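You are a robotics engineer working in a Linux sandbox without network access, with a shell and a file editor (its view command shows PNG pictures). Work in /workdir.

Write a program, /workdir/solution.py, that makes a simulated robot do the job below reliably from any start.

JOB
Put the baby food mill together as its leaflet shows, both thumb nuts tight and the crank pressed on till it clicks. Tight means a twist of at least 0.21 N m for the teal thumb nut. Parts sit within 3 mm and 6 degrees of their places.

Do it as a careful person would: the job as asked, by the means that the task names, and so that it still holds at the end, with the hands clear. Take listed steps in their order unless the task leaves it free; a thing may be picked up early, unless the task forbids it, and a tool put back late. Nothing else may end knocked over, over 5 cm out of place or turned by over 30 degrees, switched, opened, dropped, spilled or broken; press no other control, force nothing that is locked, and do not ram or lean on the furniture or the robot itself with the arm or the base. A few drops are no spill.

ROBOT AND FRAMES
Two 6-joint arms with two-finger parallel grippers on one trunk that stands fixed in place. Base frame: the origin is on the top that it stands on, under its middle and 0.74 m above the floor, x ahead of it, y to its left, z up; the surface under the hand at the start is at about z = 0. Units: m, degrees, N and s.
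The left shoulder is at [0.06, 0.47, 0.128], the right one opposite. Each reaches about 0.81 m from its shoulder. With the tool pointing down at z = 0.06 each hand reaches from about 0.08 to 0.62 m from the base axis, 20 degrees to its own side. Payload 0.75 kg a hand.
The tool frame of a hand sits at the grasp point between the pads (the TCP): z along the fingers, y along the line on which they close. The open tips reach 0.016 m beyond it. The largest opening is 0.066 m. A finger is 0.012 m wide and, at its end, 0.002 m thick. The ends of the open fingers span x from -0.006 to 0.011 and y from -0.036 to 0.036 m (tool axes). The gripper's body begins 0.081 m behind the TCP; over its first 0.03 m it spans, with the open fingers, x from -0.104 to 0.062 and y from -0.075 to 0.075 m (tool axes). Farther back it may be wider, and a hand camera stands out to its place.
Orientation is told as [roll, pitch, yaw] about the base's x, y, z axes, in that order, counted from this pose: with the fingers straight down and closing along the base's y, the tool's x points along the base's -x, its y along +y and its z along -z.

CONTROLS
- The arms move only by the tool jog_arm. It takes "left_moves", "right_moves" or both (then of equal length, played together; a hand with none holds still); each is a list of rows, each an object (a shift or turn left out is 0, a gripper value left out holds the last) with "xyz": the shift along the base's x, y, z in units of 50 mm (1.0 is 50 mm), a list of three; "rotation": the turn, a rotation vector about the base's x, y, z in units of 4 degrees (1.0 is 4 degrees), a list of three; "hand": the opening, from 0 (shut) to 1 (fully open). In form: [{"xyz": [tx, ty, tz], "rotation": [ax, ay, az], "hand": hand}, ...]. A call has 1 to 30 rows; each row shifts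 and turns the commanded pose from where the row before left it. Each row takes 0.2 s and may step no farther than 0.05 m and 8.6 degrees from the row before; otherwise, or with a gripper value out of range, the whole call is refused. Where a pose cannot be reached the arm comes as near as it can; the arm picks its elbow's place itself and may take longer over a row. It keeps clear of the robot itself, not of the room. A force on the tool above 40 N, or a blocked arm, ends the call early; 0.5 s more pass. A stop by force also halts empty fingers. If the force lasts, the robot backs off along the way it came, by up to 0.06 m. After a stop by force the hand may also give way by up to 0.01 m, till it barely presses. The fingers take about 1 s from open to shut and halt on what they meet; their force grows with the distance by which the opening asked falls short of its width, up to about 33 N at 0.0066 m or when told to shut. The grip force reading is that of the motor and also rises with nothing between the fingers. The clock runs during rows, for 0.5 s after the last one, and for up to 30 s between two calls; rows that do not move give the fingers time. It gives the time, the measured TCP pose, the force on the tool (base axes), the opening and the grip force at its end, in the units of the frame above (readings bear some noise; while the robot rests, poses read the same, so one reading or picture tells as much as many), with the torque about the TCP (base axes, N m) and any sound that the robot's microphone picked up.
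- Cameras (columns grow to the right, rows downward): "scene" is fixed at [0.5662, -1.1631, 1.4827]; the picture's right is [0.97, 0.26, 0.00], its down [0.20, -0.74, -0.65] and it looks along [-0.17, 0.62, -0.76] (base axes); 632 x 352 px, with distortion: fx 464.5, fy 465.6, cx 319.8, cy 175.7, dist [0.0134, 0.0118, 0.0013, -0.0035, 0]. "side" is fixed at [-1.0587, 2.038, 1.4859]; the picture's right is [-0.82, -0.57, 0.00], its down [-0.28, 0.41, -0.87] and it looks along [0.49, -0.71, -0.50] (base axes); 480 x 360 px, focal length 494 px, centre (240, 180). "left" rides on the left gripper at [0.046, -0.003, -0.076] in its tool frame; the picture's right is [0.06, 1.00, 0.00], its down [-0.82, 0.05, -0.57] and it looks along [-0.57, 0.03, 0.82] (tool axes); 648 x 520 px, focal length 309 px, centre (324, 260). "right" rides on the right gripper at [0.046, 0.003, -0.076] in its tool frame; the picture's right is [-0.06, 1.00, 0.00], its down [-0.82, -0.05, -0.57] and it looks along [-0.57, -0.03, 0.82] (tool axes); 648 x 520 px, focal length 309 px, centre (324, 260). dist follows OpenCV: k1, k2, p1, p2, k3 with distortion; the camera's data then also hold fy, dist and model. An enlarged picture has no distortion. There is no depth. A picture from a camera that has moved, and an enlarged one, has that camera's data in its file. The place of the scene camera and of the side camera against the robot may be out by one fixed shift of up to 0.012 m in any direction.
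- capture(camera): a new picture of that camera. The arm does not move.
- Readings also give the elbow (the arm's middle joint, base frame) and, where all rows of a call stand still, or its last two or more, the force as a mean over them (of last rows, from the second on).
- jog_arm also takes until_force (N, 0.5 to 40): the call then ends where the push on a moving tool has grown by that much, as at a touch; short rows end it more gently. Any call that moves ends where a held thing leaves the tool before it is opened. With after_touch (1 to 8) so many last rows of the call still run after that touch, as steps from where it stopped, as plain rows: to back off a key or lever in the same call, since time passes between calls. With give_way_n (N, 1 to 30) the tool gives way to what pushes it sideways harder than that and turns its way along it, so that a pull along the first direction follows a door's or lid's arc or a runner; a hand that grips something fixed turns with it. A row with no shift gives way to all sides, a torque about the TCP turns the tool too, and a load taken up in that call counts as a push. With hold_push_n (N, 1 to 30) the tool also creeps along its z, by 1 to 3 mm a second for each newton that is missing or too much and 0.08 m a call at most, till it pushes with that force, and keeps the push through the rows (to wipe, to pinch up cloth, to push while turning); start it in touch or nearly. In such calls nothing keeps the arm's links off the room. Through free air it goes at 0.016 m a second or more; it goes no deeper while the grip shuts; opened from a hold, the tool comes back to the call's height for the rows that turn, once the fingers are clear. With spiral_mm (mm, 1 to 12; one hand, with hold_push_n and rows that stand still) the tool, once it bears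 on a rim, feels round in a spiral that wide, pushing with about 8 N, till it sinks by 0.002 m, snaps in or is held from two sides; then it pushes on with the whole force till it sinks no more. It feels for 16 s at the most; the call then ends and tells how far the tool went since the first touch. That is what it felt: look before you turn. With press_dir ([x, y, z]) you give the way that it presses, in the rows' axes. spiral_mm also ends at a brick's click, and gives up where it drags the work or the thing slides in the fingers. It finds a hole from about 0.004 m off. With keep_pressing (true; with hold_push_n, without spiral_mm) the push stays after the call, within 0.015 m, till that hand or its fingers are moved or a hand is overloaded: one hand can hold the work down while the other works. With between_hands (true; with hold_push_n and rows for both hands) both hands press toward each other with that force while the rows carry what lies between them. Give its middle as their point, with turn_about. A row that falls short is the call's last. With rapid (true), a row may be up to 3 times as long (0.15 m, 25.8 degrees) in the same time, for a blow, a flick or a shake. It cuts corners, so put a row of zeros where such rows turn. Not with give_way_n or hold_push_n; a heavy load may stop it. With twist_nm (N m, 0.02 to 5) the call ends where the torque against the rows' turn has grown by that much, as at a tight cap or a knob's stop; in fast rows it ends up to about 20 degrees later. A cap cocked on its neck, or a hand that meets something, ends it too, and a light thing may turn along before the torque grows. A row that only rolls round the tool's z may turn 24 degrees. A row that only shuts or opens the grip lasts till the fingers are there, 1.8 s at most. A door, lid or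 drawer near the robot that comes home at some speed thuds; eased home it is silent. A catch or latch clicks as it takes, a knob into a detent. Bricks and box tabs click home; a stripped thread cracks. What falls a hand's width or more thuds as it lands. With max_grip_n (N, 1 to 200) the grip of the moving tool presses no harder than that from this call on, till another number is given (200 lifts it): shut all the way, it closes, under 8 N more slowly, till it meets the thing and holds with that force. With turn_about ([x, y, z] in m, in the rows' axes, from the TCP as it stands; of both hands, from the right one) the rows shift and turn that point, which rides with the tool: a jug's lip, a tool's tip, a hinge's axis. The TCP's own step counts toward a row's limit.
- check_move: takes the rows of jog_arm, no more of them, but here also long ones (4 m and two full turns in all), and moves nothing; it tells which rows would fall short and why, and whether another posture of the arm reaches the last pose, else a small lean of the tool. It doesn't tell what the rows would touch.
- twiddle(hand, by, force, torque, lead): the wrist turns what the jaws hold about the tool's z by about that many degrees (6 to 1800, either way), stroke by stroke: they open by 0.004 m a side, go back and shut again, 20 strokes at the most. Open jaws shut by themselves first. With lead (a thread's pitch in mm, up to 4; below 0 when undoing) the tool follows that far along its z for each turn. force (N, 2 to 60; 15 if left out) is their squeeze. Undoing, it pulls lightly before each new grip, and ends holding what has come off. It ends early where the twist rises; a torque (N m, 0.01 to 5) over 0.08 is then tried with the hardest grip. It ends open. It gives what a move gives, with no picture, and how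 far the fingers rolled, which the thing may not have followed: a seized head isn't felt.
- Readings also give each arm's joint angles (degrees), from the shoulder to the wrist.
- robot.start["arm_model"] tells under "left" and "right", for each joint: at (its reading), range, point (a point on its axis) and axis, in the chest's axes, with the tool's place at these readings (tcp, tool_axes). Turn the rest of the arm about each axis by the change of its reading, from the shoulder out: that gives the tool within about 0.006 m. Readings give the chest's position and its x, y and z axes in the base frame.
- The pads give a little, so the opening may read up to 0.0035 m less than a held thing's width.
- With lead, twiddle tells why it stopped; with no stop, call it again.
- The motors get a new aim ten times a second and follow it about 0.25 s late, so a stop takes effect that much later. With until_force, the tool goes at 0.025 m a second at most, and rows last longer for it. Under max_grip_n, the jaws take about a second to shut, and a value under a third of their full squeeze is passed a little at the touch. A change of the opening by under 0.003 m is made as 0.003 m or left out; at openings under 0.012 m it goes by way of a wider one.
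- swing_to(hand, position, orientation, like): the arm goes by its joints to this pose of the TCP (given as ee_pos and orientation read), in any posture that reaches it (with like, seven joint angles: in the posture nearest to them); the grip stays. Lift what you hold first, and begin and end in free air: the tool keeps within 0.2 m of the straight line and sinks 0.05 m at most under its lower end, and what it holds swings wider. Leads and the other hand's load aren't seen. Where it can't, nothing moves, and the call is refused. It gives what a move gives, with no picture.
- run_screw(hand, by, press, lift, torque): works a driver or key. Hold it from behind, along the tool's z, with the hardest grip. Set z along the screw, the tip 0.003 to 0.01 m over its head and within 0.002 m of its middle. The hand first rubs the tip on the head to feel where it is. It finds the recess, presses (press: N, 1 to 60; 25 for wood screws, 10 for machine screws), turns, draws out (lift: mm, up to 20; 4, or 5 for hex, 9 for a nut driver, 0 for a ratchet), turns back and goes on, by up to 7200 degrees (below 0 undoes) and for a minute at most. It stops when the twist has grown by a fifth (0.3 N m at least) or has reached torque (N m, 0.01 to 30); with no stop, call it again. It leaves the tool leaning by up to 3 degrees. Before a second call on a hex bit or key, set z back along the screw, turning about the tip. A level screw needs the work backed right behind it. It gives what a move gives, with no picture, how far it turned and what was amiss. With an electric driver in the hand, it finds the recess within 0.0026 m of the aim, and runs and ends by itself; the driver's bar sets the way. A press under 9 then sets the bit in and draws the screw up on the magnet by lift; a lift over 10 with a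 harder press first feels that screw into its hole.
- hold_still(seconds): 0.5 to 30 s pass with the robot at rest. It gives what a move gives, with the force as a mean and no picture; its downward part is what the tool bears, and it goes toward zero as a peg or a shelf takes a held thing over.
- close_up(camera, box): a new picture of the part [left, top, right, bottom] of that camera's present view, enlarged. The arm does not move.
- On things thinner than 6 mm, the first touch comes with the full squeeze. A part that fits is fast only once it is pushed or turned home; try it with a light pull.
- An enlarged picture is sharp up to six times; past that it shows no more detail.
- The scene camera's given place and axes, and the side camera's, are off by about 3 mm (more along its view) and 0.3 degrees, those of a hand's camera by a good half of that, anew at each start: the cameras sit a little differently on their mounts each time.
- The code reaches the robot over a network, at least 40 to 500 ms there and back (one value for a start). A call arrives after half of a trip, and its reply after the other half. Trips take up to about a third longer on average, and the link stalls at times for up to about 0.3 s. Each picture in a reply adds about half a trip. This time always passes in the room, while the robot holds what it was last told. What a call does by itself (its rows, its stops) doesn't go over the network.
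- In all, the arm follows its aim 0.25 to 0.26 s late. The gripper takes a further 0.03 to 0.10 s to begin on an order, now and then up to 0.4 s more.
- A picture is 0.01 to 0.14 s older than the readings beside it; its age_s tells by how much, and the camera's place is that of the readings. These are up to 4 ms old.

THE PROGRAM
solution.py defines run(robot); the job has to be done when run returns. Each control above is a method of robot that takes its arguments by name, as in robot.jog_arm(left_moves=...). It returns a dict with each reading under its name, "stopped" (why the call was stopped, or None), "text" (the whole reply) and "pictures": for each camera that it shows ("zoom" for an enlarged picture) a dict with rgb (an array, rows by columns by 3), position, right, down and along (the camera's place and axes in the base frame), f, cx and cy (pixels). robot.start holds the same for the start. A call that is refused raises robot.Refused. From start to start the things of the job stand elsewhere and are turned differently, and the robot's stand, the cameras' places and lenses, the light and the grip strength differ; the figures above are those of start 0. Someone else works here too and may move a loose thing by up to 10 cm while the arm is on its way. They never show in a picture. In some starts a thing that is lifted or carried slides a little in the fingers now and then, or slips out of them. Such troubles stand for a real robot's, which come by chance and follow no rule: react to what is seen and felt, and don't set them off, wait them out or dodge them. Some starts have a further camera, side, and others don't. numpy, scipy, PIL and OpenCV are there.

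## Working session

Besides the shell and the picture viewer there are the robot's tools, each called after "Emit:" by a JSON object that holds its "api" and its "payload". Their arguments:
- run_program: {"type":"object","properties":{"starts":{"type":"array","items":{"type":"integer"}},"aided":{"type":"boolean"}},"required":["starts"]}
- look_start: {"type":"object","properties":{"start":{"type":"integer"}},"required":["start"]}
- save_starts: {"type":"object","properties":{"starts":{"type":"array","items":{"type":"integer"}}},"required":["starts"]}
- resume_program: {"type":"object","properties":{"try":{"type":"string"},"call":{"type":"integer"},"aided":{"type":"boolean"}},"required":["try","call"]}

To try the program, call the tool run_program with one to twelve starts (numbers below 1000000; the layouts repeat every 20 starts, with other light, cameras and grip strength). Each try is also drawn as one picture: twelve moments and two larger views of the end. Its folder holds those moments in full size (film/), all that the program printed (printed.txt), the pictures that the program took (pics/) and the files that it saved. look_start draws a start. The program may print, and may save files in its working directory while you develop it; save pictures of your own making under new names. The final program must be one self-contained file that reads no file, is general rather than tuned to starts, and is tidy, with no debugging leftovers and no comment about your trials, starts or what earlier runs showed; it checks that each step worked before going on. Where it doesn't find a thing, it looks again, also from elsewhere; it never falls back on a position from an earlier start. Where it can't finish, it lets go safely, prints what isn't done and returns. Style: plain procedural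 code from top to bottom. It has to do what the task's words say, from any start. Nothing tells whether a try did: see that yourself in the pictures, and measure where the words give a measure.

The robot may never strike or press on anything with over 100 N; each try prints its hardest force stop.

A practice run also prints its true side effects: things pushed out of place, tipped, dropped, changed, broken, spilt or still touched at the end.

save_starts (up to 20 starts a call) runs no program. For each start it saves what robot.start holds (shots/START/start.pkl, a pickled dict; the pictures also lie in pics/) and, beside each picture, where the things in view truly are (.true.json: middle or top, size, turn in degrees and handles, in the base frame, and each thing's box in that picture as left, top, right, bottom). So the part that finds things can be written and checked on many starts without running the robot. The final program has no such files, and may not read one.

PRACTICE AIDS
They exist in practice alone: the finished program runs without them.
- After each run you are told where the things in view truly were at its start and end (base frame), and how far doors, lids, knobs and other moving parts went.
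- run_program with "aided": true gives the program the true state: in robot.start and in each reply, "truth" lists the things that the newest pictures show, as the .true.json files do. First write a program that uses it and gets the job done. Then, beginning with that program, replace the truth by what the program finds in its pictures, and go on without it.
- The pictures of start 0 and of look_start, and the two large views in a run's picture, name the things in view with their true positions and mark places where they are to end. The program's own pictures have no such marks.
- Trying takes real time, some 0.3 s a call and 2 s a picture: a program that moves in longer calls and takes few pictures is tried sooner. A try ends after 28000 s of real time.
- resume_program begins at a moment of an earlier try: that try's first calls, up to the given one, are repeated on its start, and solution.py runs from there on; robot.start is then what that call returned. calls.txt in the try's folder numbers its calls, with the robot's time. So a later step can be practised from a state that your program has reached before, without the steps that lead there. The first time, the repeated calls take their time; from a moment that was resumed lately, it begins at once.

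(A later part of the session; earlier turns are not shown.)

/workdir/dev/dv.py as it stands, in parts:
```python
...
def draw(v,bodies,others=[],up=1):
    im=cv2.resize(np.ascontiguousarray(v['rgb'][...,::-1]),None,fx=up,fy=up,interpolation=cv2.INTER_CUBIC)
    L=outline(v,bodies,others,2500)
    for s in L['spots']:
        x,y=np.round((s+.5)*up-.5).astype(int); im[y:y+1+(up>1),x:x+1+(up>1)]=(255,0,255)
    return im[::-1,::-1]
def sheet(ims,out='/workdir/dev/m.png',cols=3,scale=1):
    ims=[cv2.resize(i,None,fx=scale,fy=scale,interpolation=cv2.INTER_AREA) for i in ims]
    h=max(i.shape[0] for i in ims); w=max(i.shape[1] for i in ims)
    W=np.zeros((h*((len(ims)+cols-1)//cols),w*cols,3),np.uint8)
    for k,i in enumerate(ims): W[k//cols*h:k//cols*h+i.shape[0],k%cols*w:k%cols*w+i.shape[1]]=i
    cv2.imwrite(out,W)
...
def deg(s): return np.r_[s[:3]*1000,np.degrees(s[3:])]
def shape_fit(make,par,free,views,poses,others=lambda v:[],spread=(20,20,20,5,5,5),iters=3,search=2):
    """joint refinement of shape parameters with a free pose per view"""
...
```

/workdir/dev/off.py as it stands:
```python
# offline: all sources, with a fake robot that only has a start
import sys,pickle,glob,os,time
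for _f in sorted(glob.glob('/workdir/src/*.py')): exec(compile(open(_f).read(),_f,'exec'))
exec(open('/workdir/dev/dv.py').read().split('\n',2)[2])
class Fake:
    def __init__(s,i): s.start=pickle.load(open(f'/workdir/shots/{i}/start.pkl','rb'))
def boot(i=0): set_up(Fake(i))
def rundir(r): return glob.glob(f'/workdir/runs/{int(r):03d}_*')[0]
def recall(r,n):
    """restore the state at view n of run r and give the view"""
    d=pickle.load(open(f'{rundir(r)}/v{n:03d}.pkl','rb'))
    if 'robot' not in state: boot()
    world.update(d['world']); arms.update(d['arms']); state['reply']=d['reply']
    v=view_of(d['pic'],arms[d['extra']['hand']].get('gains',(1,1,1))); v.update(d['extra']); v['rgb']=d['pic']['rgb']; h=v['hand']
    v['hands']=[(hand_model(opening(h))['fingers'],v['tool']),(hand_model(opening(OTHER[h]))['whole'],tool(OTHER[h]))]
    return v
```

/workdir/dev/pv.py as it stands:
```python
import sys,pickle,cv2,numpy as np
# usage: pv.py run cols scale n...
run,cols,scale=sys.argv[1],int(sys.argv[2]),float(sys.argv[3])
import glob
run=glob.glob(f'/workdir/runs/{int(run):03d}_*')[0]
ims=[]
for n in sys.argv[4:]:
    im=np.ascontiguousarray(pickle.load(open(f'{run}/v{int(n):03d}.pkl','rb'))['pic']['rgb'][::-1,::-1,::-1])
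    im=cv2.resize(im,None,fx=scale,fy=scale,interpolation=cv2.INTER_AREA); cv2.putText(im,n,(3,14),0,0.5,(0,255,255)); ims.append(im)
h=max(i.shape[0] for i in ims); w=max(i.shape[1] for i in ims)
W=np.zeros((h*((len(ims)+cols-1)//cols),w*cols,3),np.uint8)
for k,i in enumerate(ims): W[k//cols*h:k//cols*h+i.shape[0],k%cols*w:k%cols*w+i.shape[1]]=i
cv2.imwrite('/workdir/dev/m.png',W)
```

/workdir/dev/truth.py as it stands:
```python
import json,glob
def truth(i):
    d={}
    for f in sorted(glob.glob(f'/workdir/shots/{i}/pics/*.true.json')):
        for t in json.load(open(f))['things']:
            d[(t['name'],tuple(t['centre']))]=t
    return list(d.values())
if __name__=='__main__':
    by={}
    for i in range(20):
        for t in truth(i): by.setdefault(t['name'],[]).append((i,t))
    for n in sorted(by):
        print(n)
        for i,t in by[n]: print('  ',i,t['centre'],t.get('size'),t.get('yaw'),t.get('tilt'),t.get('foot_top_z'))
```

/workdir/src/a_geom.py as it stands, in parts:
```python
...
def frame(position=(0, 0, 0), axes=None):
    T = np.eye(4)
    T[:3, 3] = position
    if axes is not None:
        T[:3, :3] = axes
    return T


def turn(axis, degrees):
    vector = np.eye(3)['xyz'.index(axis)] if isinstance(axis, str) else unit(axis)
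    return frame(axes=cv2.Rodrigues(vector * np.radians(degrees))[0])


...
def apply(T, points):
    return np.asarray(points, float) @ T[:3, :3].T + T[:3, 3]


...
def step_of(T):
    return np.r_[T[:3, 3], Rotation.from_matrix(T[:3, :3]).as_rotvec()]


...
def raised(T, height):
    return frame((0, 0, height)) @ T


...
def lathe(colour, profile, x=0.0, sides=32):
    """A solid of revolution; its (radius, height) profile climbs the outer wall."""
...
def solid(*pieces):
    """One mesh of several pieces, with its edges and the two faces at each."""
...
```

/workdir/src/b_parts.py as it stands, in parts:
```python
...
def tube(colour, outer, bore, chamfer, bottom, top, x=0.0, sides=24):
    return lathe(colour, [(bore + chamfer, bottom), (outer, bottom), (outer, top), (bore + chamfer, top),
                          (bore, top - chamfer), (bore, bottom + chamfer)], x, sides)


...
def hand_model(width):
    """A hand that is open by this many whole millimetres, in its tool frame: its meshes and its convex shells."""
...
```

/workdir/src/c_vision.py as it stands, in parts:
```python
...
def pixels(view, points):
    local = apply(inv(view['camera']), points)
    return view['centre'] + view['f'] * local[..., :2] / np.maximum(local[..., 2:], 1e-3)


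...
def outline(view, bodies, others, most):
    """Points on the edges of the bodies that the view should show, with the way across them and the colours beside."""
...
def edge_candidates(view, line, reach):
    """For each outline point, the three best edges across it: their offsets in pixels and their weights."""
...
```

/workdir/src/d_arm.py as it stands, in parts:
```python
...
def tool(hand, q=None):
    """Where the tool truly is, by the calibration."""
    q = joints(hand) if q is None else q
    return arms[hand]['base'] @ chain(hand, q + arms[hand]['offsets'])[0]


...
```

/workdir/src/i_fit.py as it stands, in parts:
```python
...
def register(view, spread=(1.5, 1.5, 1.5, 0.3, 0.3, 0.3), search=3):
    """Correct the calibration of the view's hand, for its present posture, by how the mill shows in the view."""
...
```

Emit:
{"api": "run_program", "payload": {"starts": [1]}}

```text
start 1: the program crashed; ended at 164 s after 96 calls; force stops 0; side effects: mill hopper is still touched; picture: runs/017_start1/film.png
truly, at the start (base frame, m): food mill stand middle [0.295, 0.02, 0.077], turned -90.0 degrees; green catch cup middle [0.277, 0.432, 0.024], turned -123.0 degrees; orange mill hopper middle [0.385, 0.275, 0.033], turned -90.0 degrees; sieve disc middle [0.367, -0.259, 0.013], turned -88.0 degrees; yellow mill paddle middle [0.413, -0.385, 0.038], turned -96.0 degrees; green spacer sleeve middle [0.396, -0.325, 0.016], turned -18.0 degrees; cream mill bridge middle [0.26, -0.235, 0.01], turned -90.0 degrees; teal thumb nut middle [0.106, -0.264, 0.008], turned 98.0 degrees; teal thumb nut middle [0.321, -0.37, 0.008], turned 167.0 degrees; red mill crank middle [0.22, 0.31, 0.017], turned -161.0 degrees; paddle tray middle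 [0.335, -0.235, 0.01], turned -90.0 degrees; hopper tray middle [0.335, 0.275, 0.01], turned -90.0 degrees; food mill leaflet middle [0.588, 0.139, 0.133], turned -88.0 degrees
truly, at the end (base frame, m): food mill stand middle [0.295, 0.02, 0.077], turned -90.0 degrees; green catch cup middle [0.294, 0.02, 0.042], turned -169.0 degrees; orange mill hopper middle [0.293, 0.025, 0.183], turned -91.0 degrees; sieve disc middle [0.367, -0.259, 0.013], turned -88.0 degrees; yellow mill paddle middle [0.413, -0.385, 0.038], turned -96.0 degrees; green spacer sleeve middle [0.396, -0.325, 0.016], turned -18.0 degrees; cream mill bridge middle [0.26, -0.235, 0.01], turned -90.0 degrees; teal thumb nut middle [0.106, -0.264, 0.008], turned 98.0 degrees; red mill crank middle [0.22, 0.31, 0.017], turned -161.0 degrees; hopper tray middle [0.335, 0.275, 0.01], turned -90.0 degrees; food mill leaflet middle [0.588, 0.139, 0.133], turned -88.0 degrees; paddle tray middle [0.335, -0.235, 0.01], turned -90.0 degrees
Traceback (most recent call last):
  File "solution.py", line 16, in run
    goal=insert(plan['hand'],kind,0)
  File "<string>", line 25, in g
  File "/workdir/src/i_fit.py", line 112, in insert
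    goal = line_up(hand, kind, goal, (entry + 3.5) * MM)
  File "/workdir/src/i_fit.py", line 87, in line_up
    pose = see_load(hand, both_views(hand, kind, tool(hand) @ held['grip']))
  File "<string>", line 25, in g
  File "<string>", line 44, in see_load
  File "/workdir/src/h_pick.py", line 80, in see_load
    raise Trouble(f'the {kind} does not sit in the fingers as it should')
<run_path>.Trouble: the hopper does not sit in the fingers as it should
```

```bash
cd /workdir; cat runs/017_start1/log.txt | cut -c1-200; ls runs/017_start1/v*.pkl | tail -1; python dev/pv.py 17 4 0.6 $(seq 21 44 | head -$(( $(ls runs/017_start1/v*.pkl | wc -l) - 20 )))
```

```text
[c46 v20 t17] MARK cup
[c48 v21 t17] inspect cup True 0.98 [274. 431.  23.] up [ 0.01 -0.    1.  ]
[c48 v21 t18] choose cup ('left', np.float64(0.3), 'w', 54, 66, 'tilt', 0, [0.0, 0.0, 34.0])
[c49 v21 t18] grip l 66 -> 65.9 0.1
[c51 v22 t18] sharpen 0.98 [273.2 431.5  23.4] [ 0.01 -0.    1.  ]
[c52 v22 t18] glide l [-1.1 -0.1 -0.9 -0.2 -0.  -0.2] F [0. 0. 0.]
[c53 v23 t18] sharpen 0.99 [273.1 431.3  23.4] [ 0.01 -0.    1.  ]
[c54 v23 t18] glide l [-0.2  0.1 -0.1  0.1 -0.1  0.3] F [-0.  0. -0.]
[c55 v23 t18] grip l 0 -> 52.6 11.2
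[c56 v23 t18] glide l [ 2.3  0.4  2.2  0.1 -0.4  0.3] F [-1. -0. -2.]
[c57 v24 t19] load 1.0 slid [-0.  -0.   0.1  0.1 -0.  -0.1] at [-411.   -20.6   27.    -0.2   -0.1   92.8]
[c61 v25 t22] register r 0.66 [-0.2  0.2 -2.1 -0.1 -0.1  0. ]
[c63 v27 t22] register l 0.8 [ 3.2  2.2 -0.5 -0.  -0.1  0.3]
[c63 v27 t22] register r 0.59 [ 0.5  0.5  0.4  0.1 -0.  -0.1]
[c63 v27 t22] load 0.83 slid [ 0.8 -0.1  9.6  0.1 -1.9  1.2] at [-1.3 -0.8 28.7  0.6 -1.8 44. ]
[c64 v27 t22] glide l [ 0.2 -1.6  0.4 -0.1 -0.  -0.1] F [-0.  0.  0.]
[c66 v29 t23] register l 0.83 [-0.3  0.3  0.  -0.   0.1  0. ]
[c66 v29 t23] register r 0.56 [ 0.1  0.1  0.2  0.   0.  -0. ]
[c66 v29 t23] load 0.81 slid [ 0.1  0.3 -0.2 -0.3  0.5  0.5] at [-2.1 -0.5 27.1  0.1  0.6 43.5]
[c67 v29 t23] glide l [ 0.4 -0.3  1.5 -0.2 -0.1  0. ] F [ 0. -1. -1.]
[c69 v31 t23] register l 0.79 [ 0.3 -0.1  0.3  0.  -0.   0. ]
[c69 v31 t23] register r 0.6 [ 0.2  0.1  0.1  0.   0.  -0. ]
[c69 v31 t23] load 0.79 slid [-0.1 -0.2 -0.4 -0.2  0.1 -0.1] at [-0.7 -0.5 25.9  0.   0.4 43.6]
[c70 v31 t23] glide l [ 0.4  0.2 -0.8  0.1 -0.1 -0. ] F [-0.  1. -0.]
[c71 v31 t23] glide l [ 0.5  0.5 -2.6  0.2  0.  -0. ] F [0. 2. 0.]
[c73 v33 t23] register l 0.85 [-0.1  0.  -0.2 -0.  -0.  -0. ]
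[c73 v33 t23] register r 0.63 [ 0.2  0.2  0.1  0.  -0.   0. ]
[c73 v33 t23] load 0.9 slid [-0.   0.1  1.2  0.   0.  -0.7] at [ 0.7 -0.5 17.9 -0.  -0.2 44.3]
[c74 v33 t23] grip l 63 -> 63.4 0.0
[c75 v33 t23] glide l [ 1.1 -0.1  1.4 -0.  -0.1 -0. ] F [ 0.  0. -1.]
[c77 v35 t24] register l 0.83 [ 0.2  0.  -0.  -0.   0.   0. ]
[c77 v35 t24] register r 0.39 [ 0.  -0.1 -0.   0.   0.   0. ]
[c77 v35 t24] seat cup 0.88 [ 0.59 -0.27 17.68  0.24 -0.3  47.51]
[c77 v35 t24] MARK hopper
[c80 v36 t25] inspect hopper True 0.75 [378. 275.  36.] up [0.01 0.02 1.  ]
[c80 v36 t25] choose hopper ('left', np.float64(0.3), 'w', 21, 41, 'tilt', 0, [-72.0, 0.0, 42.0])
[c81 v36 t25] grip l 41 -> 41.4 0.0
[c83 v37 t25] sharpen 0.8 [379.7 274.9  34.4] [0.02 0.   1.  ]
[c84 v37 t25] glide l [ 1.1  0.1 -1.2  0.1  0.2  0.3] F [-1.  1. -1.]
[c85 v38 t26] sharpen 0.82 [379.8 273.3  31.2] [0.01 0.   1.  ]
[c86 v38 t26] glide l [-1.4 -0.3 -1.1 -0.1  0.1 -0.2] F [ 0. -0.  1.]
[c87 v38 t26] glide l [-1.3 -0.1 -1.1 -0.1  0.  -0.1] F [-1. -0.  0.]
[c88 v38 t26] glide l [-1.3 -0.2 -1.1 -0.1  0.  -0.1] F [-0.  0.  0.]
[c89 v38 t26] grip l 0 -> 20.2 33.3
[c90 v38 t26] glide l [ 1.3 -0.6  2.  -0.1 -0.4 -0.1] F [ 0. -1. -0.]
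[c91 v39 t26] load 0.82 slid [-0.1  1.7  0.3  0.3  0.2  1.1] at [-251.8   89.    30.1   -0.6   -0.5   -0.6]
[c94 v40 t26] register r 0.91 [-0.  -0.  -0.3  0.  -0.1  0. ]
[c96 v42 t27] register l 0.93 [ 0.8  0.9  0.1 -0.1  0.   0.1]
[c96 v42 t27] register r 0.91 [-0.1 -0.  -0.1  0.  -0.   0. ]
[c96 v42 t27] !! see_load the hopper does not sit in the fingers as it should
runs/017_start1/v042.pkl
```

View /workdir/dev/m.png

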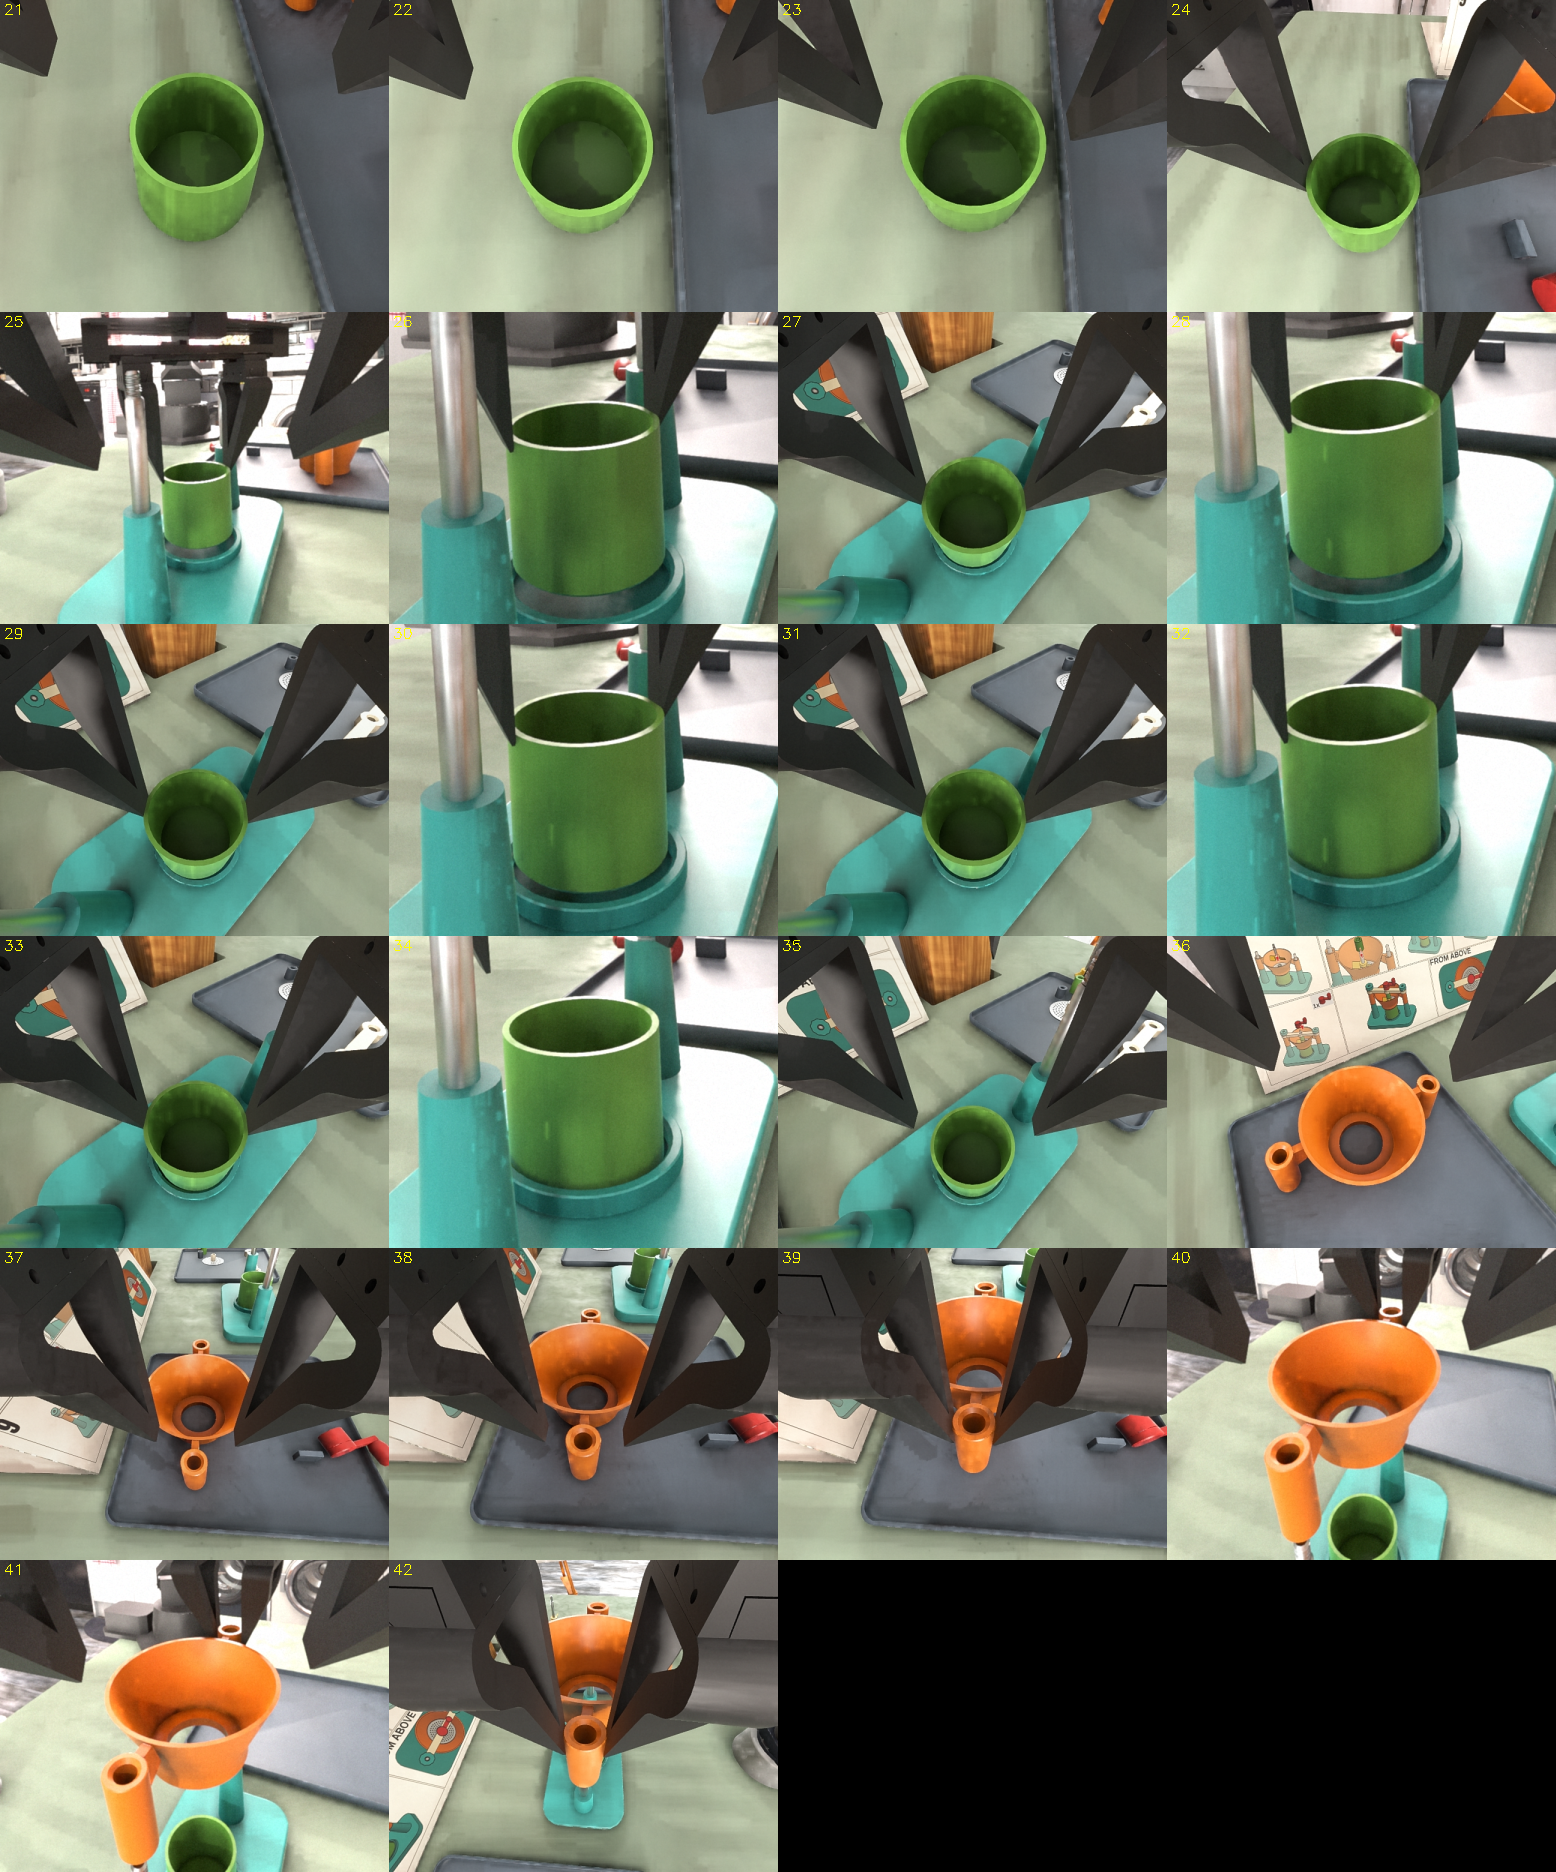

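```bash
cd /workdir/dev; python -c "
from truth import truth
for t in truth(0): print(t['name'],t['size'],t.get('handles'))"; cat > s3.py <<'E'
exec(open('/workdir/dev/off.py').read())
def make(p):
    return solid(lathe('orange',[(p['hole'],0),(p['r0'],0),(p['r0'],p['z0']),(p['r1'],p['h']),(p['r1']-p['w'],p['h']),(p['ri'],p['zi']),(p['ri'],p['zs']),(p['hole'],p['zs'])],sides=48),
      *[tube('orange',p['rt'],5.6,p['ch'],p['tb'],p['tt'],x) for x in(-POST,POST)],
      *[box('orange',(p['wi']*s,63*s),(-p['ww'],p['ww']),(p['wb'],p['wt'])) for s in(-1,1)])
par=dict(hole=21,r0=33,z0=10,r1=52.5,h=57,w=2.5,ri=31.7,zi=10,zs=7,rt=10.4,ch=2,tb=7,tt=57,wi=50,ww=3,wb=34,wt=55)
V=[];P=[]
for n in (36,37,38,40,41):
    v=recall(17,n); V.append(v)
    if n<39: P.append(recall(17,38) and [t for t in world['loose'] if t['kind']=='hopper'][0]['pose'])
    else: P.append(raised(tool('left')@arms['left']['held']['grip'],-0.008))
for i,v in enumerate(V):
    for s in (14,6): P[i]=fit([v],[(make(par),P[i])],v['hands'],P[i],(10,10,10,6,6,6),s)[0]@P[i]
par=shape_fit(make,par,[k for k in par if k not in('wi',)],V,P,lambda v:v['hands'],iters=4,search=3)
par=shape_fit(make,par,[k for k in par if k not in('wi',)],V,P,lambda v:v['hands'],iters=3,search=1.5)
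def crop(v,mesh,pose,S=520):
    im=draw(v,[(mesh,pose)],v['hands'],3); f=pixels(v,apply(pose,mesh['points'])); f=(v['size']-1-f)*3
    lo=np.maximum(f.min(0)-20,0).astype(int); hi=(f.max(0)+20).astype(int); im=im[lo[1]:hi[1],lo[0]:hi[0]]; k=S/max(im.shape[:2]); return cv2.resize(im,None,fx=k,fy=k,interpolation=cv2.INTER_AREA)
sheet([crop(V[i],make(par),P[i],640) for i in(0,4)],cols=2)
E
python s3.py; cat >> off.py <<'E'
def crop(v,bs,S=400,others=None,margin=20):
    im=draw(v,bs,v['hands'] if others is None else others,3); f=np.vstack([pixels(v,apply(p,m['points'])) for m,p in bs]); f=(v['size']-1-f)*3
    lo=np.maximum(f.min(0)-margin,0).astype(int); hi=(f.max(0)+margin).astype(int); im=im[lo[1]:hi[1],lo[0]:hi[0]]; k=S/max(im.shape[:2]); return cv2.resize(im,None,fx=k,fy=k,interpolation=cv2.INTER_AREA)
E
```

```text
food mill stand [0.2, 0.11, 0.154] None
green catch cup [0.054, 0.054, 0.048] None
orange mill hopper [0.165, 0.105, 0.057] None
sieve disc [0.062, 0.062, 0.017] None
yellow mill paddle [0.056, 0.018, 0.076] None
green spacer sleeve [0.018, 0.018, 0.025] None
cream mill bridge [0.17, 0.026, 0.012] None
teal thumb nut [0.03, 0.03, 0.016] None
teal thumb nut [0.03, 0.03, 0.016] None
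red mill crank [0.056, 0.025, 0.045] None
paddle tray [0.23, 0.26, 0.02] None
hopper tray [0.23, 0.26, 0.02] None
food mill leaflet [0.42, 0.193, 0.265] None
{'hole': 21.4, 'r0': 33.86, 'z0': 9.51, 'r1': 53.67, 'h': 56.65, 'w': 2.58, 'ri': 31.79, 'zi': 11.83, 'zs': 6.36, 'rt': 10.51, 'ch': 0.15, 'tb': 3.42, 'tt': 55.17, 'wi': 50, 'ww': 3.02, 'wb': 35.21, 'wt': 55.03} 
 shares [0.96 0.89 0.86 0.64 0.64] 
 sd {'hole': 0.06, 'r0': 0.09, 'z0': 3.47, 'r1': 0.05, 'h': 0.16, 'w': 0.06, 'ri': 0.13, 'zi': 0.75, 'zs': 0.17, 'rt': 0.04, 'ch': 0.07, 'tb': 0.26, 'tt': 0.16, 'ww': 0.1, 'wb': 0.36, 'wt': 0.33}
{'hole': 21.42, 'r0': 33.74, 'z0': 9.73, 'r1': 53.84, 'h': 56.37, 'w': 2.61, 'ri': 31.95, 'zi': 12.33, 'zs': 6.35, 'rt': 10.57, 'ch': 0.04, 'tb': 4.11, 'tt': 55.28, 'wi': 50, 'ww': 3.06, 'wb': 34.86, 'wt': 54.48} 
 shares [0.97 0.9  0.92 0.63 0.63] 
 sd {'hole': 0.06, 'r0': 0.09, 'z0': 11.06, 'r1': 0.05, 'h': 0.16, 'w': 0.06, 'ri': 0.13, 'zi': 0.72, 'zs': 0.17, 'rt': 0.04, 'ch': 0.08, 'tb': 0.27, 'tt': 0.16, 'ww': 0.11, 'wb': 0.38, 'wt': 0.33}
```

View /workdir/dev/m.png

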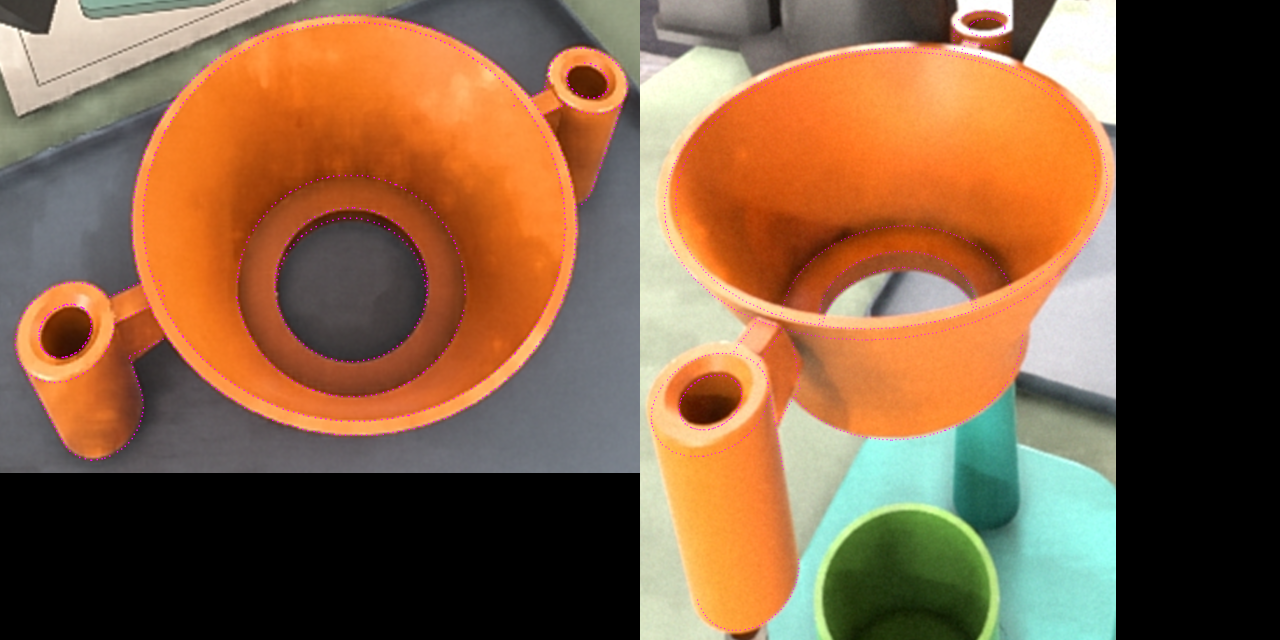

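```bash
cd /workdir/dev; cat > s3.py <<'E'
exec(open('/workdir/dev/off.py').read())
def make(p):
    return solid(lathe('orange',[(p['hole'],0),(p['r0'],0),(p['r0'],p['z0']),(p['r1'],p['h']),(p['r1']-p['w'],p['h']),(p['ri'],p['zi']),(p['ri'],p['zs']),(p['hole'],p['zs'])],sides=48),
      *[tube('orange',p['rt'],p['bore'],p['ch'],p['tb'],p['tt'],x) for x in(-POST,POST)],
      *[box('orange',(p['wi']*s,63*s),(-p['ww'],p['ww']),(p['wb'],p['wt'])) for s in(-1,1)])
par=dict(hole=21.3,r0=33.7,z0=9.7,r1=53.7,h=57,w=2.6,ri=31.8,zi=11,zs=6.5,rt=10.5,ch=2.2,bore=5.6,tb=4,tt=57,wi=50,ww=3,wb=35,wt=55)
V=[];P=[]
for n in (36,37,38,40,41):
    v=recall(17,n); V.append(v)
    if n<39: P.append(recall(17,38) and [t for t in world['loose'] if t['kind']=='hopper'][0]['pose'])
    else: P.append(raised(tool('left')@arms['left']['held']['grip'],-0.008))
for r,n in ((15,16),(15,17)):
    v=recall(r,n); V.append(v); P.append(P[0])
for i,v in enumerate(V):
    for s in (14,6): P[i]=fit([v],[(make(par),P[i])],v['hands'],P[i],(10,10,10,6,6,6),s)[0]@P[i]
par=shape_fit(make,par,[k for k in par if k not in('wi','ch','tt','h')],V,P,lambda v:v['hands'],iters=4,search=2)
par=shape_fit(make,par,[k for k in par if k not in('wi','ch')],V,P,lambda v:v['hands'],iters=3,search=1.2)
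for p in P: print(deg(step_of(inv(world['stand'])@p)))
recall(17,41); print([deg(step_of(inv(world['stand'])@p)) for p in P[3:5]], deg(step_of(inv(world['stand'])@tool('left')@arms['left']['held']['grip'])))
sheet([crop(V[i],[(make(par),P[i])],640) for i in(0,4)],cols=2)
E
python s3.py
```

```text
{'hole': 21.46, 'r0': 33.59, 'z0': 8.86, 'r1': 53.85, 'h': 57, 'w': 2.64, 'ri': 31.9, 'zi': 12.46, 'zs': 6.73, 'rt': 10.37, 'ch': 2.2, 'bore': 5.32, 'tb': 4.08, 'tt': 57, 'wi': 50, 'ww': 3.06, 'wb': 35.84, 'wt': 55.09} 
 shares [0.96 0.9  0.92 0.66 0.61 0.97 0.98] 
 sd {'hole': 0.05, 'r0': 0.08, 'z0': 12.45, 'r1': 0.05, 'w': 0.06, 'ri': 0.12, 'zi': 0.7, 'zs': 0.15, 'rt': 0.04, 'bore': 0.06, 'tb': 0.27, 'ww': 0.1, 'wb': 0.37, 'wt': 0.31}
{'hole': 21.35, 'r0': 33.68, 'z0': 9.03, 'r1': 53.86, 'h': 56.21, 'w': 2.61, 'ri': 31.94, 'zi': 12.59, 'zs': 6.33, 'rt': 10.45, 'ch': 2.2, 'bore': 5.38, 'tb': 4.36, 'tt': 55.73, 'wi': 50, 'ww': 3.11, 'wb': 35.1, 'wt': 54.21} 
 shares [0.97 0.91 0.91 0.65 0.65 0.96 0.97] 
 sd {'hole': 0.05, 'r0': 0.09, 'z0': 17.22, 'r1': 0.05, 'h': 0.16, 'w': 0.06, 'ri': 0.12, 'zi': 0.68, 'zs': 0.17, 'rt': 0.04, 'bore': 0.06, 'tb': 0.28, 'tt': 0.16, 'ww': 0.1, 'wb': 0.37, 'wt': 0.33}
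[-255.47   89.71    4.6     0.4    -0.18   -0.05]
[-255.17   89.43    4.35    0.11   -0.26    0.06]
[-254.18   89.48    2.19    0.03    0.04    0.15]
[-11.54  -4.27 151.96  -0.64   3.18  -2.34]
[-12.85  -5.78 150.34  -0.89   5.2   -2.32]
[-255.05   90.37    5.11    0.99    0.11    0.15]
[-255.33   89.76    5.38    0.04   -0.11    0.02]
[array([-10.11,  -2.97, 151.96,  -0.65,   3.18,  -2.19]), array([-11.41,  -4.49, 150.34,  -0.9 ,   5.19,  -2.17])] [ -2.68  -0.76 156.41  -0.3    0.28  -0.36]
```

View /workdir/dev/m.png

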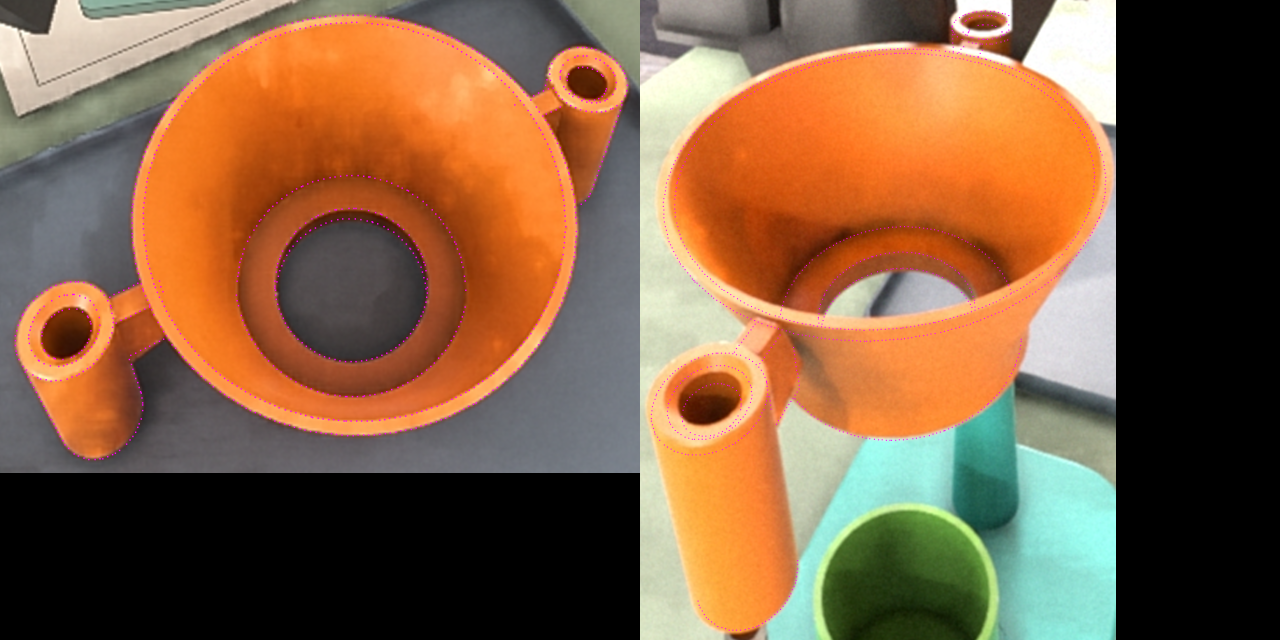

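```bash
cd /workdir/dev; cat >> off.py <<'E'
def shape_fit(make,par,free,groups,poses,others=lambda v:v['hands'],spread=(20,20,20,5,5,5),iters=3,search=2):
    """joint refinement of shape parameters with a free pose per group of views"""
    par=dict(par)
    for it in range(iters):
        mesh=make(par); H=np.zeros((len(free),)*2); g=np.zeros(len(free)); sh=[]
        D=[(make({**par,k:par[k]+0.02})['points']-mesh['points'])/0.02 for k in free]
        for i,G in enumerate(groups):
            M,s,_=fit(G,[(mesh,poses[i])],others(G[0]),poses[i],spread,search); poses[i]=T=M@poses[i]; sh.append(s); Hh=0; gg=0
            for v in G:
                L=outline(v,[(mesh,T)],others(v),1500)
                if len(L['points'])<8: continue
                loc=apply(inv(v['camera']),L['points']); sc=loc[:,2]/v['f']
                off,w=edge_candidates(v,L,int(np.clip(search*MM/np.median(sc),3,40))); off=off*sc[:,None]
                sg=np.maximum(search*MM*0.5*0.7**it,sc)[:,None]; like=w*np.exp(-.5*(off/sg)**2); b=like/(like.sum(1,keepdims=True)+.04)*w/(sc[:,None]+1e-4)**2
                pull=np.c_[L['across'],-np.sum(L['across']*loc[:,:2],1)/loc[:,2]]@v['camera'][:3,:3].T@T[:3,:3]
                P=apply(inv(T),L['points']); A,B=mesh['points'][mesh['edges'].T]
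                t=np.clip(np.einsum('ijk,jk->ij',P[:,None]-A,B-A)/np.sum((B-A)**2,1),0,1)
                e=np.linalg.norm(A+t[...,None]*(B-A)-P[:,None],axis=2).argmin(1); t=t[np.arange(len(P)),e][:,None]
                Js=np.array([np.sum(pull*(d[mesh['edges'][e,0]]*(1-t)+d[mesh['edges'][e,1]]*t),1) for d in D]).T
                J=np.c_[pull,np.cross(P,pull),Js]; Hh=Hh+J.T@(J*b.sum(1)[:,None]); gg=gg+J.T@np.sum(b*off,1)
            Hh[:6,:6]+=np.diag(1/np.r_[np.array(spread[:3])*MM,np.radians(spread[3:])]**2)
            K=np.linalg.solve(Hh[:6,:6],Hh[:6,6:]); H+=Hh[6:,6:]-Hh[6:,:6]@K; g+=gg[6:]-K.T@gg[:6]
        d=np.linalg.solve(H+np.eye(len(free))*4,g)
        for k,x in zip(free,d): par[k]=round(float(par[k]+x),2)
    print(par,'\n shares',np.array(sh))
    return par
E
cat > s3.py <<'E'
exec(open('/workdir/dev/off.py').read())
def make(p):
    return solid(lathe('orange',[(p['hole'],0),(p['r0'],0),(p['r0'],p['z0']),(p['r1'],p['h1']),(p['r1']-p['w'],p['h']),(p['ri'],p['zi']),(p['ri'],p['zs']),(p['hole'],p['zs'])],sides=48),
      *[tube('orange',p['rt'],p['bore'],p['ch'],p['tb'],p['tt'],x) for x in(-POST,POST)],
      *[box('orange',(p['wi']*s,63*s),(-p['ww'],p['ww']),(p['wb'],p['wt'])) for s in(-1,1)])
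par=dict(hole=21.3,r0=33.7,z0=9.7,r1=53.7,h1=56,h=57,w=2.6,ri=31.8,zi=11,zs=6.5,rt=10.5,ch=2.2,bore=5.5,tb=4,tt=57,wi=50,ww=3,wb=35,wt=55)
V=[];P=[]
for n in (36,37,38):
    V.append([recall(17,n)]); P.append(recall(17,38) and [t for t in world['loose'] if t['kind']=='hopper'][0]['pose'])
V.append([register(recall(17,n)) for n in (40,41,42)]); P.append(raised(tool('left')@arms['left']['held']['grip'],-0.002)); 
P[-1]=frame((0,0.003,0))@P[-1]
for i,v in enumerate(V):
    for s in (8,4): P[i]=fit(v,[(make(par),P[i])],v[0]['hands'],P[i],(3,3,3,4,4,4),s)[0]@P[i]
print(deg(step_of(inv(world['stand'])@P[-1])))
par=shape_fit(make,par,[k for k in par if k not in('wi','ch','tt','h')],V,P,iters=4,search=2)
par=shape_fit(make,par,[k for k in par if k not in('wi','ch')],V,P,iters=3,search=1.2)
for p in P: print(deg(step_of(inv(world['stand'])@p)))
sheet([crop(V[3][i],[(make(par),P[3])],640) for i in(1,2)],cols=2)
E
python s3.py
```

```text
[ -7.37  -1.88 154.52  -0.51   2.25  -2.  ]
{'hole': 21.58, 'r0': 33.6, 'z0': 9.18, 'r1': 53.65, 'h1': 56.38, 'h': 57, 'w': 2.6, 'ri': 31.89, 'zi': 12.34, 'zs': 6.8, 'rt': 10.35, 'ch': 2.2, 'bore': 5.4, 'tb': 3.61, 'tt': 57, 'wi': 50, 'ww': 3.12, 'wb': 34.54, 'wt': 54.53} 
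 shares [0.97 0.9  0.91 0.46]
{'hole': 21.49, 'r0': 33.78, 'z0': 9.29, 'r1': 53.74, 'h1': 56.0, 'h': 56.89, 'w': 2.53, 'ri': 31.93, 'zi': 12.54, 'zs': 6.5, 'rt': 10.4, 'ch': 2.2, 'bore': 5.44, 'tb': 3.95, 'tt': 56.16, 'wi': 50, 'ww': 3.13, 'wb': 34.2, 'wt': 54.01} 
 shares [0.98 0.9  0.93 0.44]
[-254.29   90.38    4.84    0.54   -0.22    0.09]
[-254.11   90.09    4.78    0.14   -0.35    0.2 ]
[-252.99   90.07    2.36   -0.02   -0.15    0.27]
[ -7.37  -1.89 154.47  -0.4    2.16  -1.91]
```

View /workdir/dev/m.png

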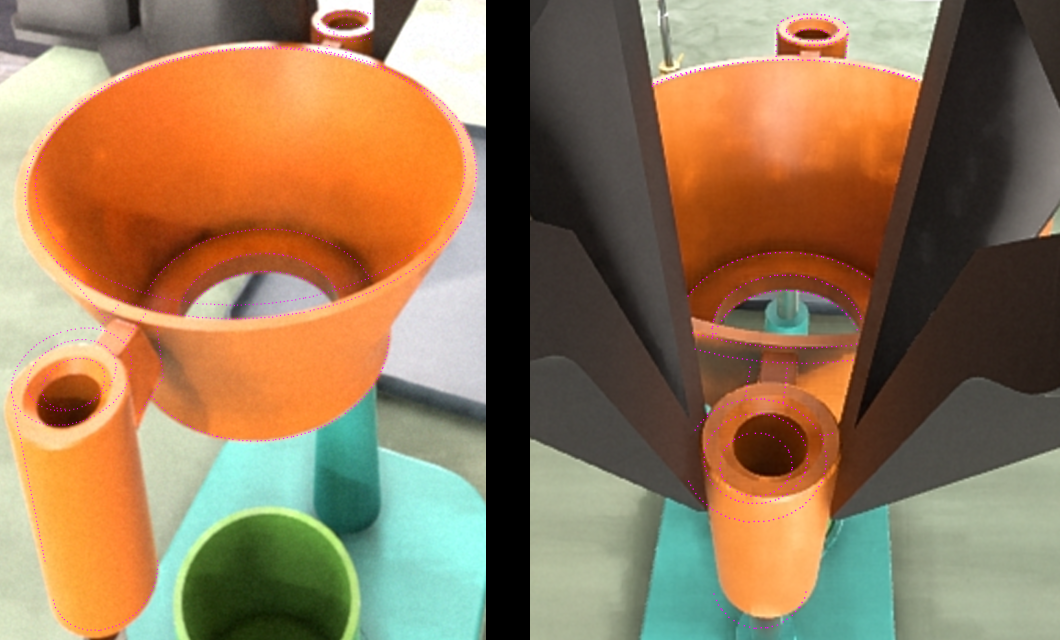

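```bash
cd /workdir/dev; cat > s4.py <<'E'
exec(open('/workdir/dev/s3.py').read().split('V=[]')[0])
par={'hole': 21.49, 'r0': 33.78, 'z0': 9.29, 'r1': 53.74, 'h1': 56.0, 'h': 56.89, 'w': 2.53, 'ri': 31.93, 'zi': 12.54, 'zs': 6.5, 'rt': 10.4, 'ch': 2.2, 'bore': 5.44, 'tb': 3.95, 'tt': 56.9, 'wi': 50, 'ww': 3.13, 'wb': 34.2, 'wt': 54.01} 
mesh=make(par)
for ns in ((39,),(42,),(40,),(41,),(41,42)):
    V=[recall(17,n) for n in ns]; recall(17,ns[-1]); V=[register(v) if v['n']>39 else v for v in V]
    pads=tool('left')@frame((PAD*MM,0,12*MM)); P0=tool('left')@arms['left']['held']['grip']
    for r in (-8,-4,0,4,8):
        P=pads@turn('y',r)@inv(pads)@P0
        M,s,_=fit(V,[(mesh,P)],[(hand_model(20)['fingers'],tool('left'))],pads,(4,2,4,3,4,3),5); P=M@P
        print(ns,r,round(s,2),deg(step_of(inv(pads)@P@inv(P0)@pads)),deg(step_of(inv(world['stand'])@P)))
E
python s4.py
```

```text
(39,) -8 0.48 [ 0.88  1.53 -2.12 -0.14 -1.19  0.63] [-251.73   89.75   34.23   -0.12   -1.89   -0.14]
(39,) -4 0.82 [-0.55  1.64 -0.54  0.17  0.46  1.03] [-251.61   89.09   30.57   -0.44   -0.24   -0.54]
(39,) 0 0.82 [-0.55  1.64 -0.55  0.17  0.46  1.03] [-251.62   89.1    30.57   -0.44   -0.24   -0.54]
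(39,) 4 0.82 [-0.55  1.64 -0.55  0.17  0.47  1.03] [-251.62   89.1    30.57   -0.43   -0.23   -0.54]
(39,) 8 0.46 [-4.6   2.3   3.36  1.01  4.77  2.51] [-251.34   87.2    21.46   -1.3     4.06   -2.03]
(42,) -8 0.24 [ 3.46 -0.09 -4.78 -1.28 -2.55  0.71] [ -4.94  -1.73 164.34   1.1   -2.26  -1.16]
(42,) -4 0.67 [-0.29 -0.22 -1.33 -0.55  2.91  0.48] [ -5.75  -2.09 154.04   0.27   3.18  -0.91]
(42,) 0 0.85 [-0.42 -0.19 -1.22 -0.34  3.    0.66] [ -5.7   -2.46 153.83   0.05   3.27  -1.09]
(42,) 4 0.85 [-0.42 -0.19 -1.22 -0.34  3.01  0.66] [ -5.71  -2.46 153.82   0.06   3.27  -1.09]
(42,) 8 0.86 [-0.41 -0.19 -1.24 -0.34  3.01  0.66] [ -5.72  -2.46 153.83   0.06   3.28  -1.09]
(40,) -8 0.42 [ 3.8  -0.36  0.89  0.39 -3.12  0.53] [ -1.43  -0.74 159.55  -0.63  -2.85  -0.71]
(40,) -4 0.6 [ 6.45 -0.72 -0.02  0.11  2.04  1.53] [ -8.33  -2.23 153.92  -0.46   2.32  -1.7 ]
(40,) 0 0.56 [ 6.6  -0.84  0.18  0.41  2.25  1.52] [ -8.66  -2.6  153.48  -0.76   2.52  -1.69]
(40,) 4 0.57 [ 6.02 -1.04 -1.1   0.82  4.92  2.08] [-10.53  -3.86 151.57  -1.22   5.19  -2.24]
(40,) 8 0.53 [ 5.69 -0.41 -1.16  0.96  4.78  2.33] [-10.09  -3.65 151.8   -1.36   5.05  -2.48]
(41,) -8 0.38 [-0.58  0.09  1.47  0.91 -5.33 -0.95] [  2.03  -0.07 161.85  -1.12  -5.07   0.57]
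(41,) -4 0.56 [3.76 0.52 0.24 0.33 2.24 1.42] [ -8.39  -2.37 153.42  -0.67   2.51  -1.78]
(41,) 0 0.54 [3.96 0.32 0.56 0.46 2.22 1.37] [ -8.58  -2.63 153.13  -0.81   2.49  -1.73]
(41,) 4 0.54 [ 3.54 -0.53 -0.95  0.73  5.42  1.86] [-11.09  -4.33 150.82  -1.13   5.69  -2.21]
(41,) 8 0.54 [ 3.28 -1.23 -1.37  0.42  5.59  1.35] [-10.95  -4.12 151.02  -0.82   5.86  -1.69]
(41, 42) -8 0.32 [-1.06  0.13  0.66  0.27 -3.89 -1.09] [  0.6   -0.35 160.68  -0.43  -3.64   0.64]
(41, 42) -4 0.44 [ 1.49 -0.1  -0.01 -0.22  0.05 -0.17] [ -5.06  -1.45 156.27  -0.01   0.32  -0.27]
(41, 42) 0 0.58 [ 2.19  1.37 -0.27  0.18  1.85  1.13] [ -7.33  -1.97 154.32  -0.45   2.11  -1.56]
(41, 42) 4 0.54 [ 0.31 -0.17 -2.17 -0.16  3.27  0.1 ] [ -6.67  -1.92 154.46  -0.13   3.54  -0.53]
(41, 42) 8 0.46 [ 0.65 -0.29 -2.59 -0.    5.38  0.76] [ -8.96  -3.   152.37  -0.32   5.64  -1.18]
```

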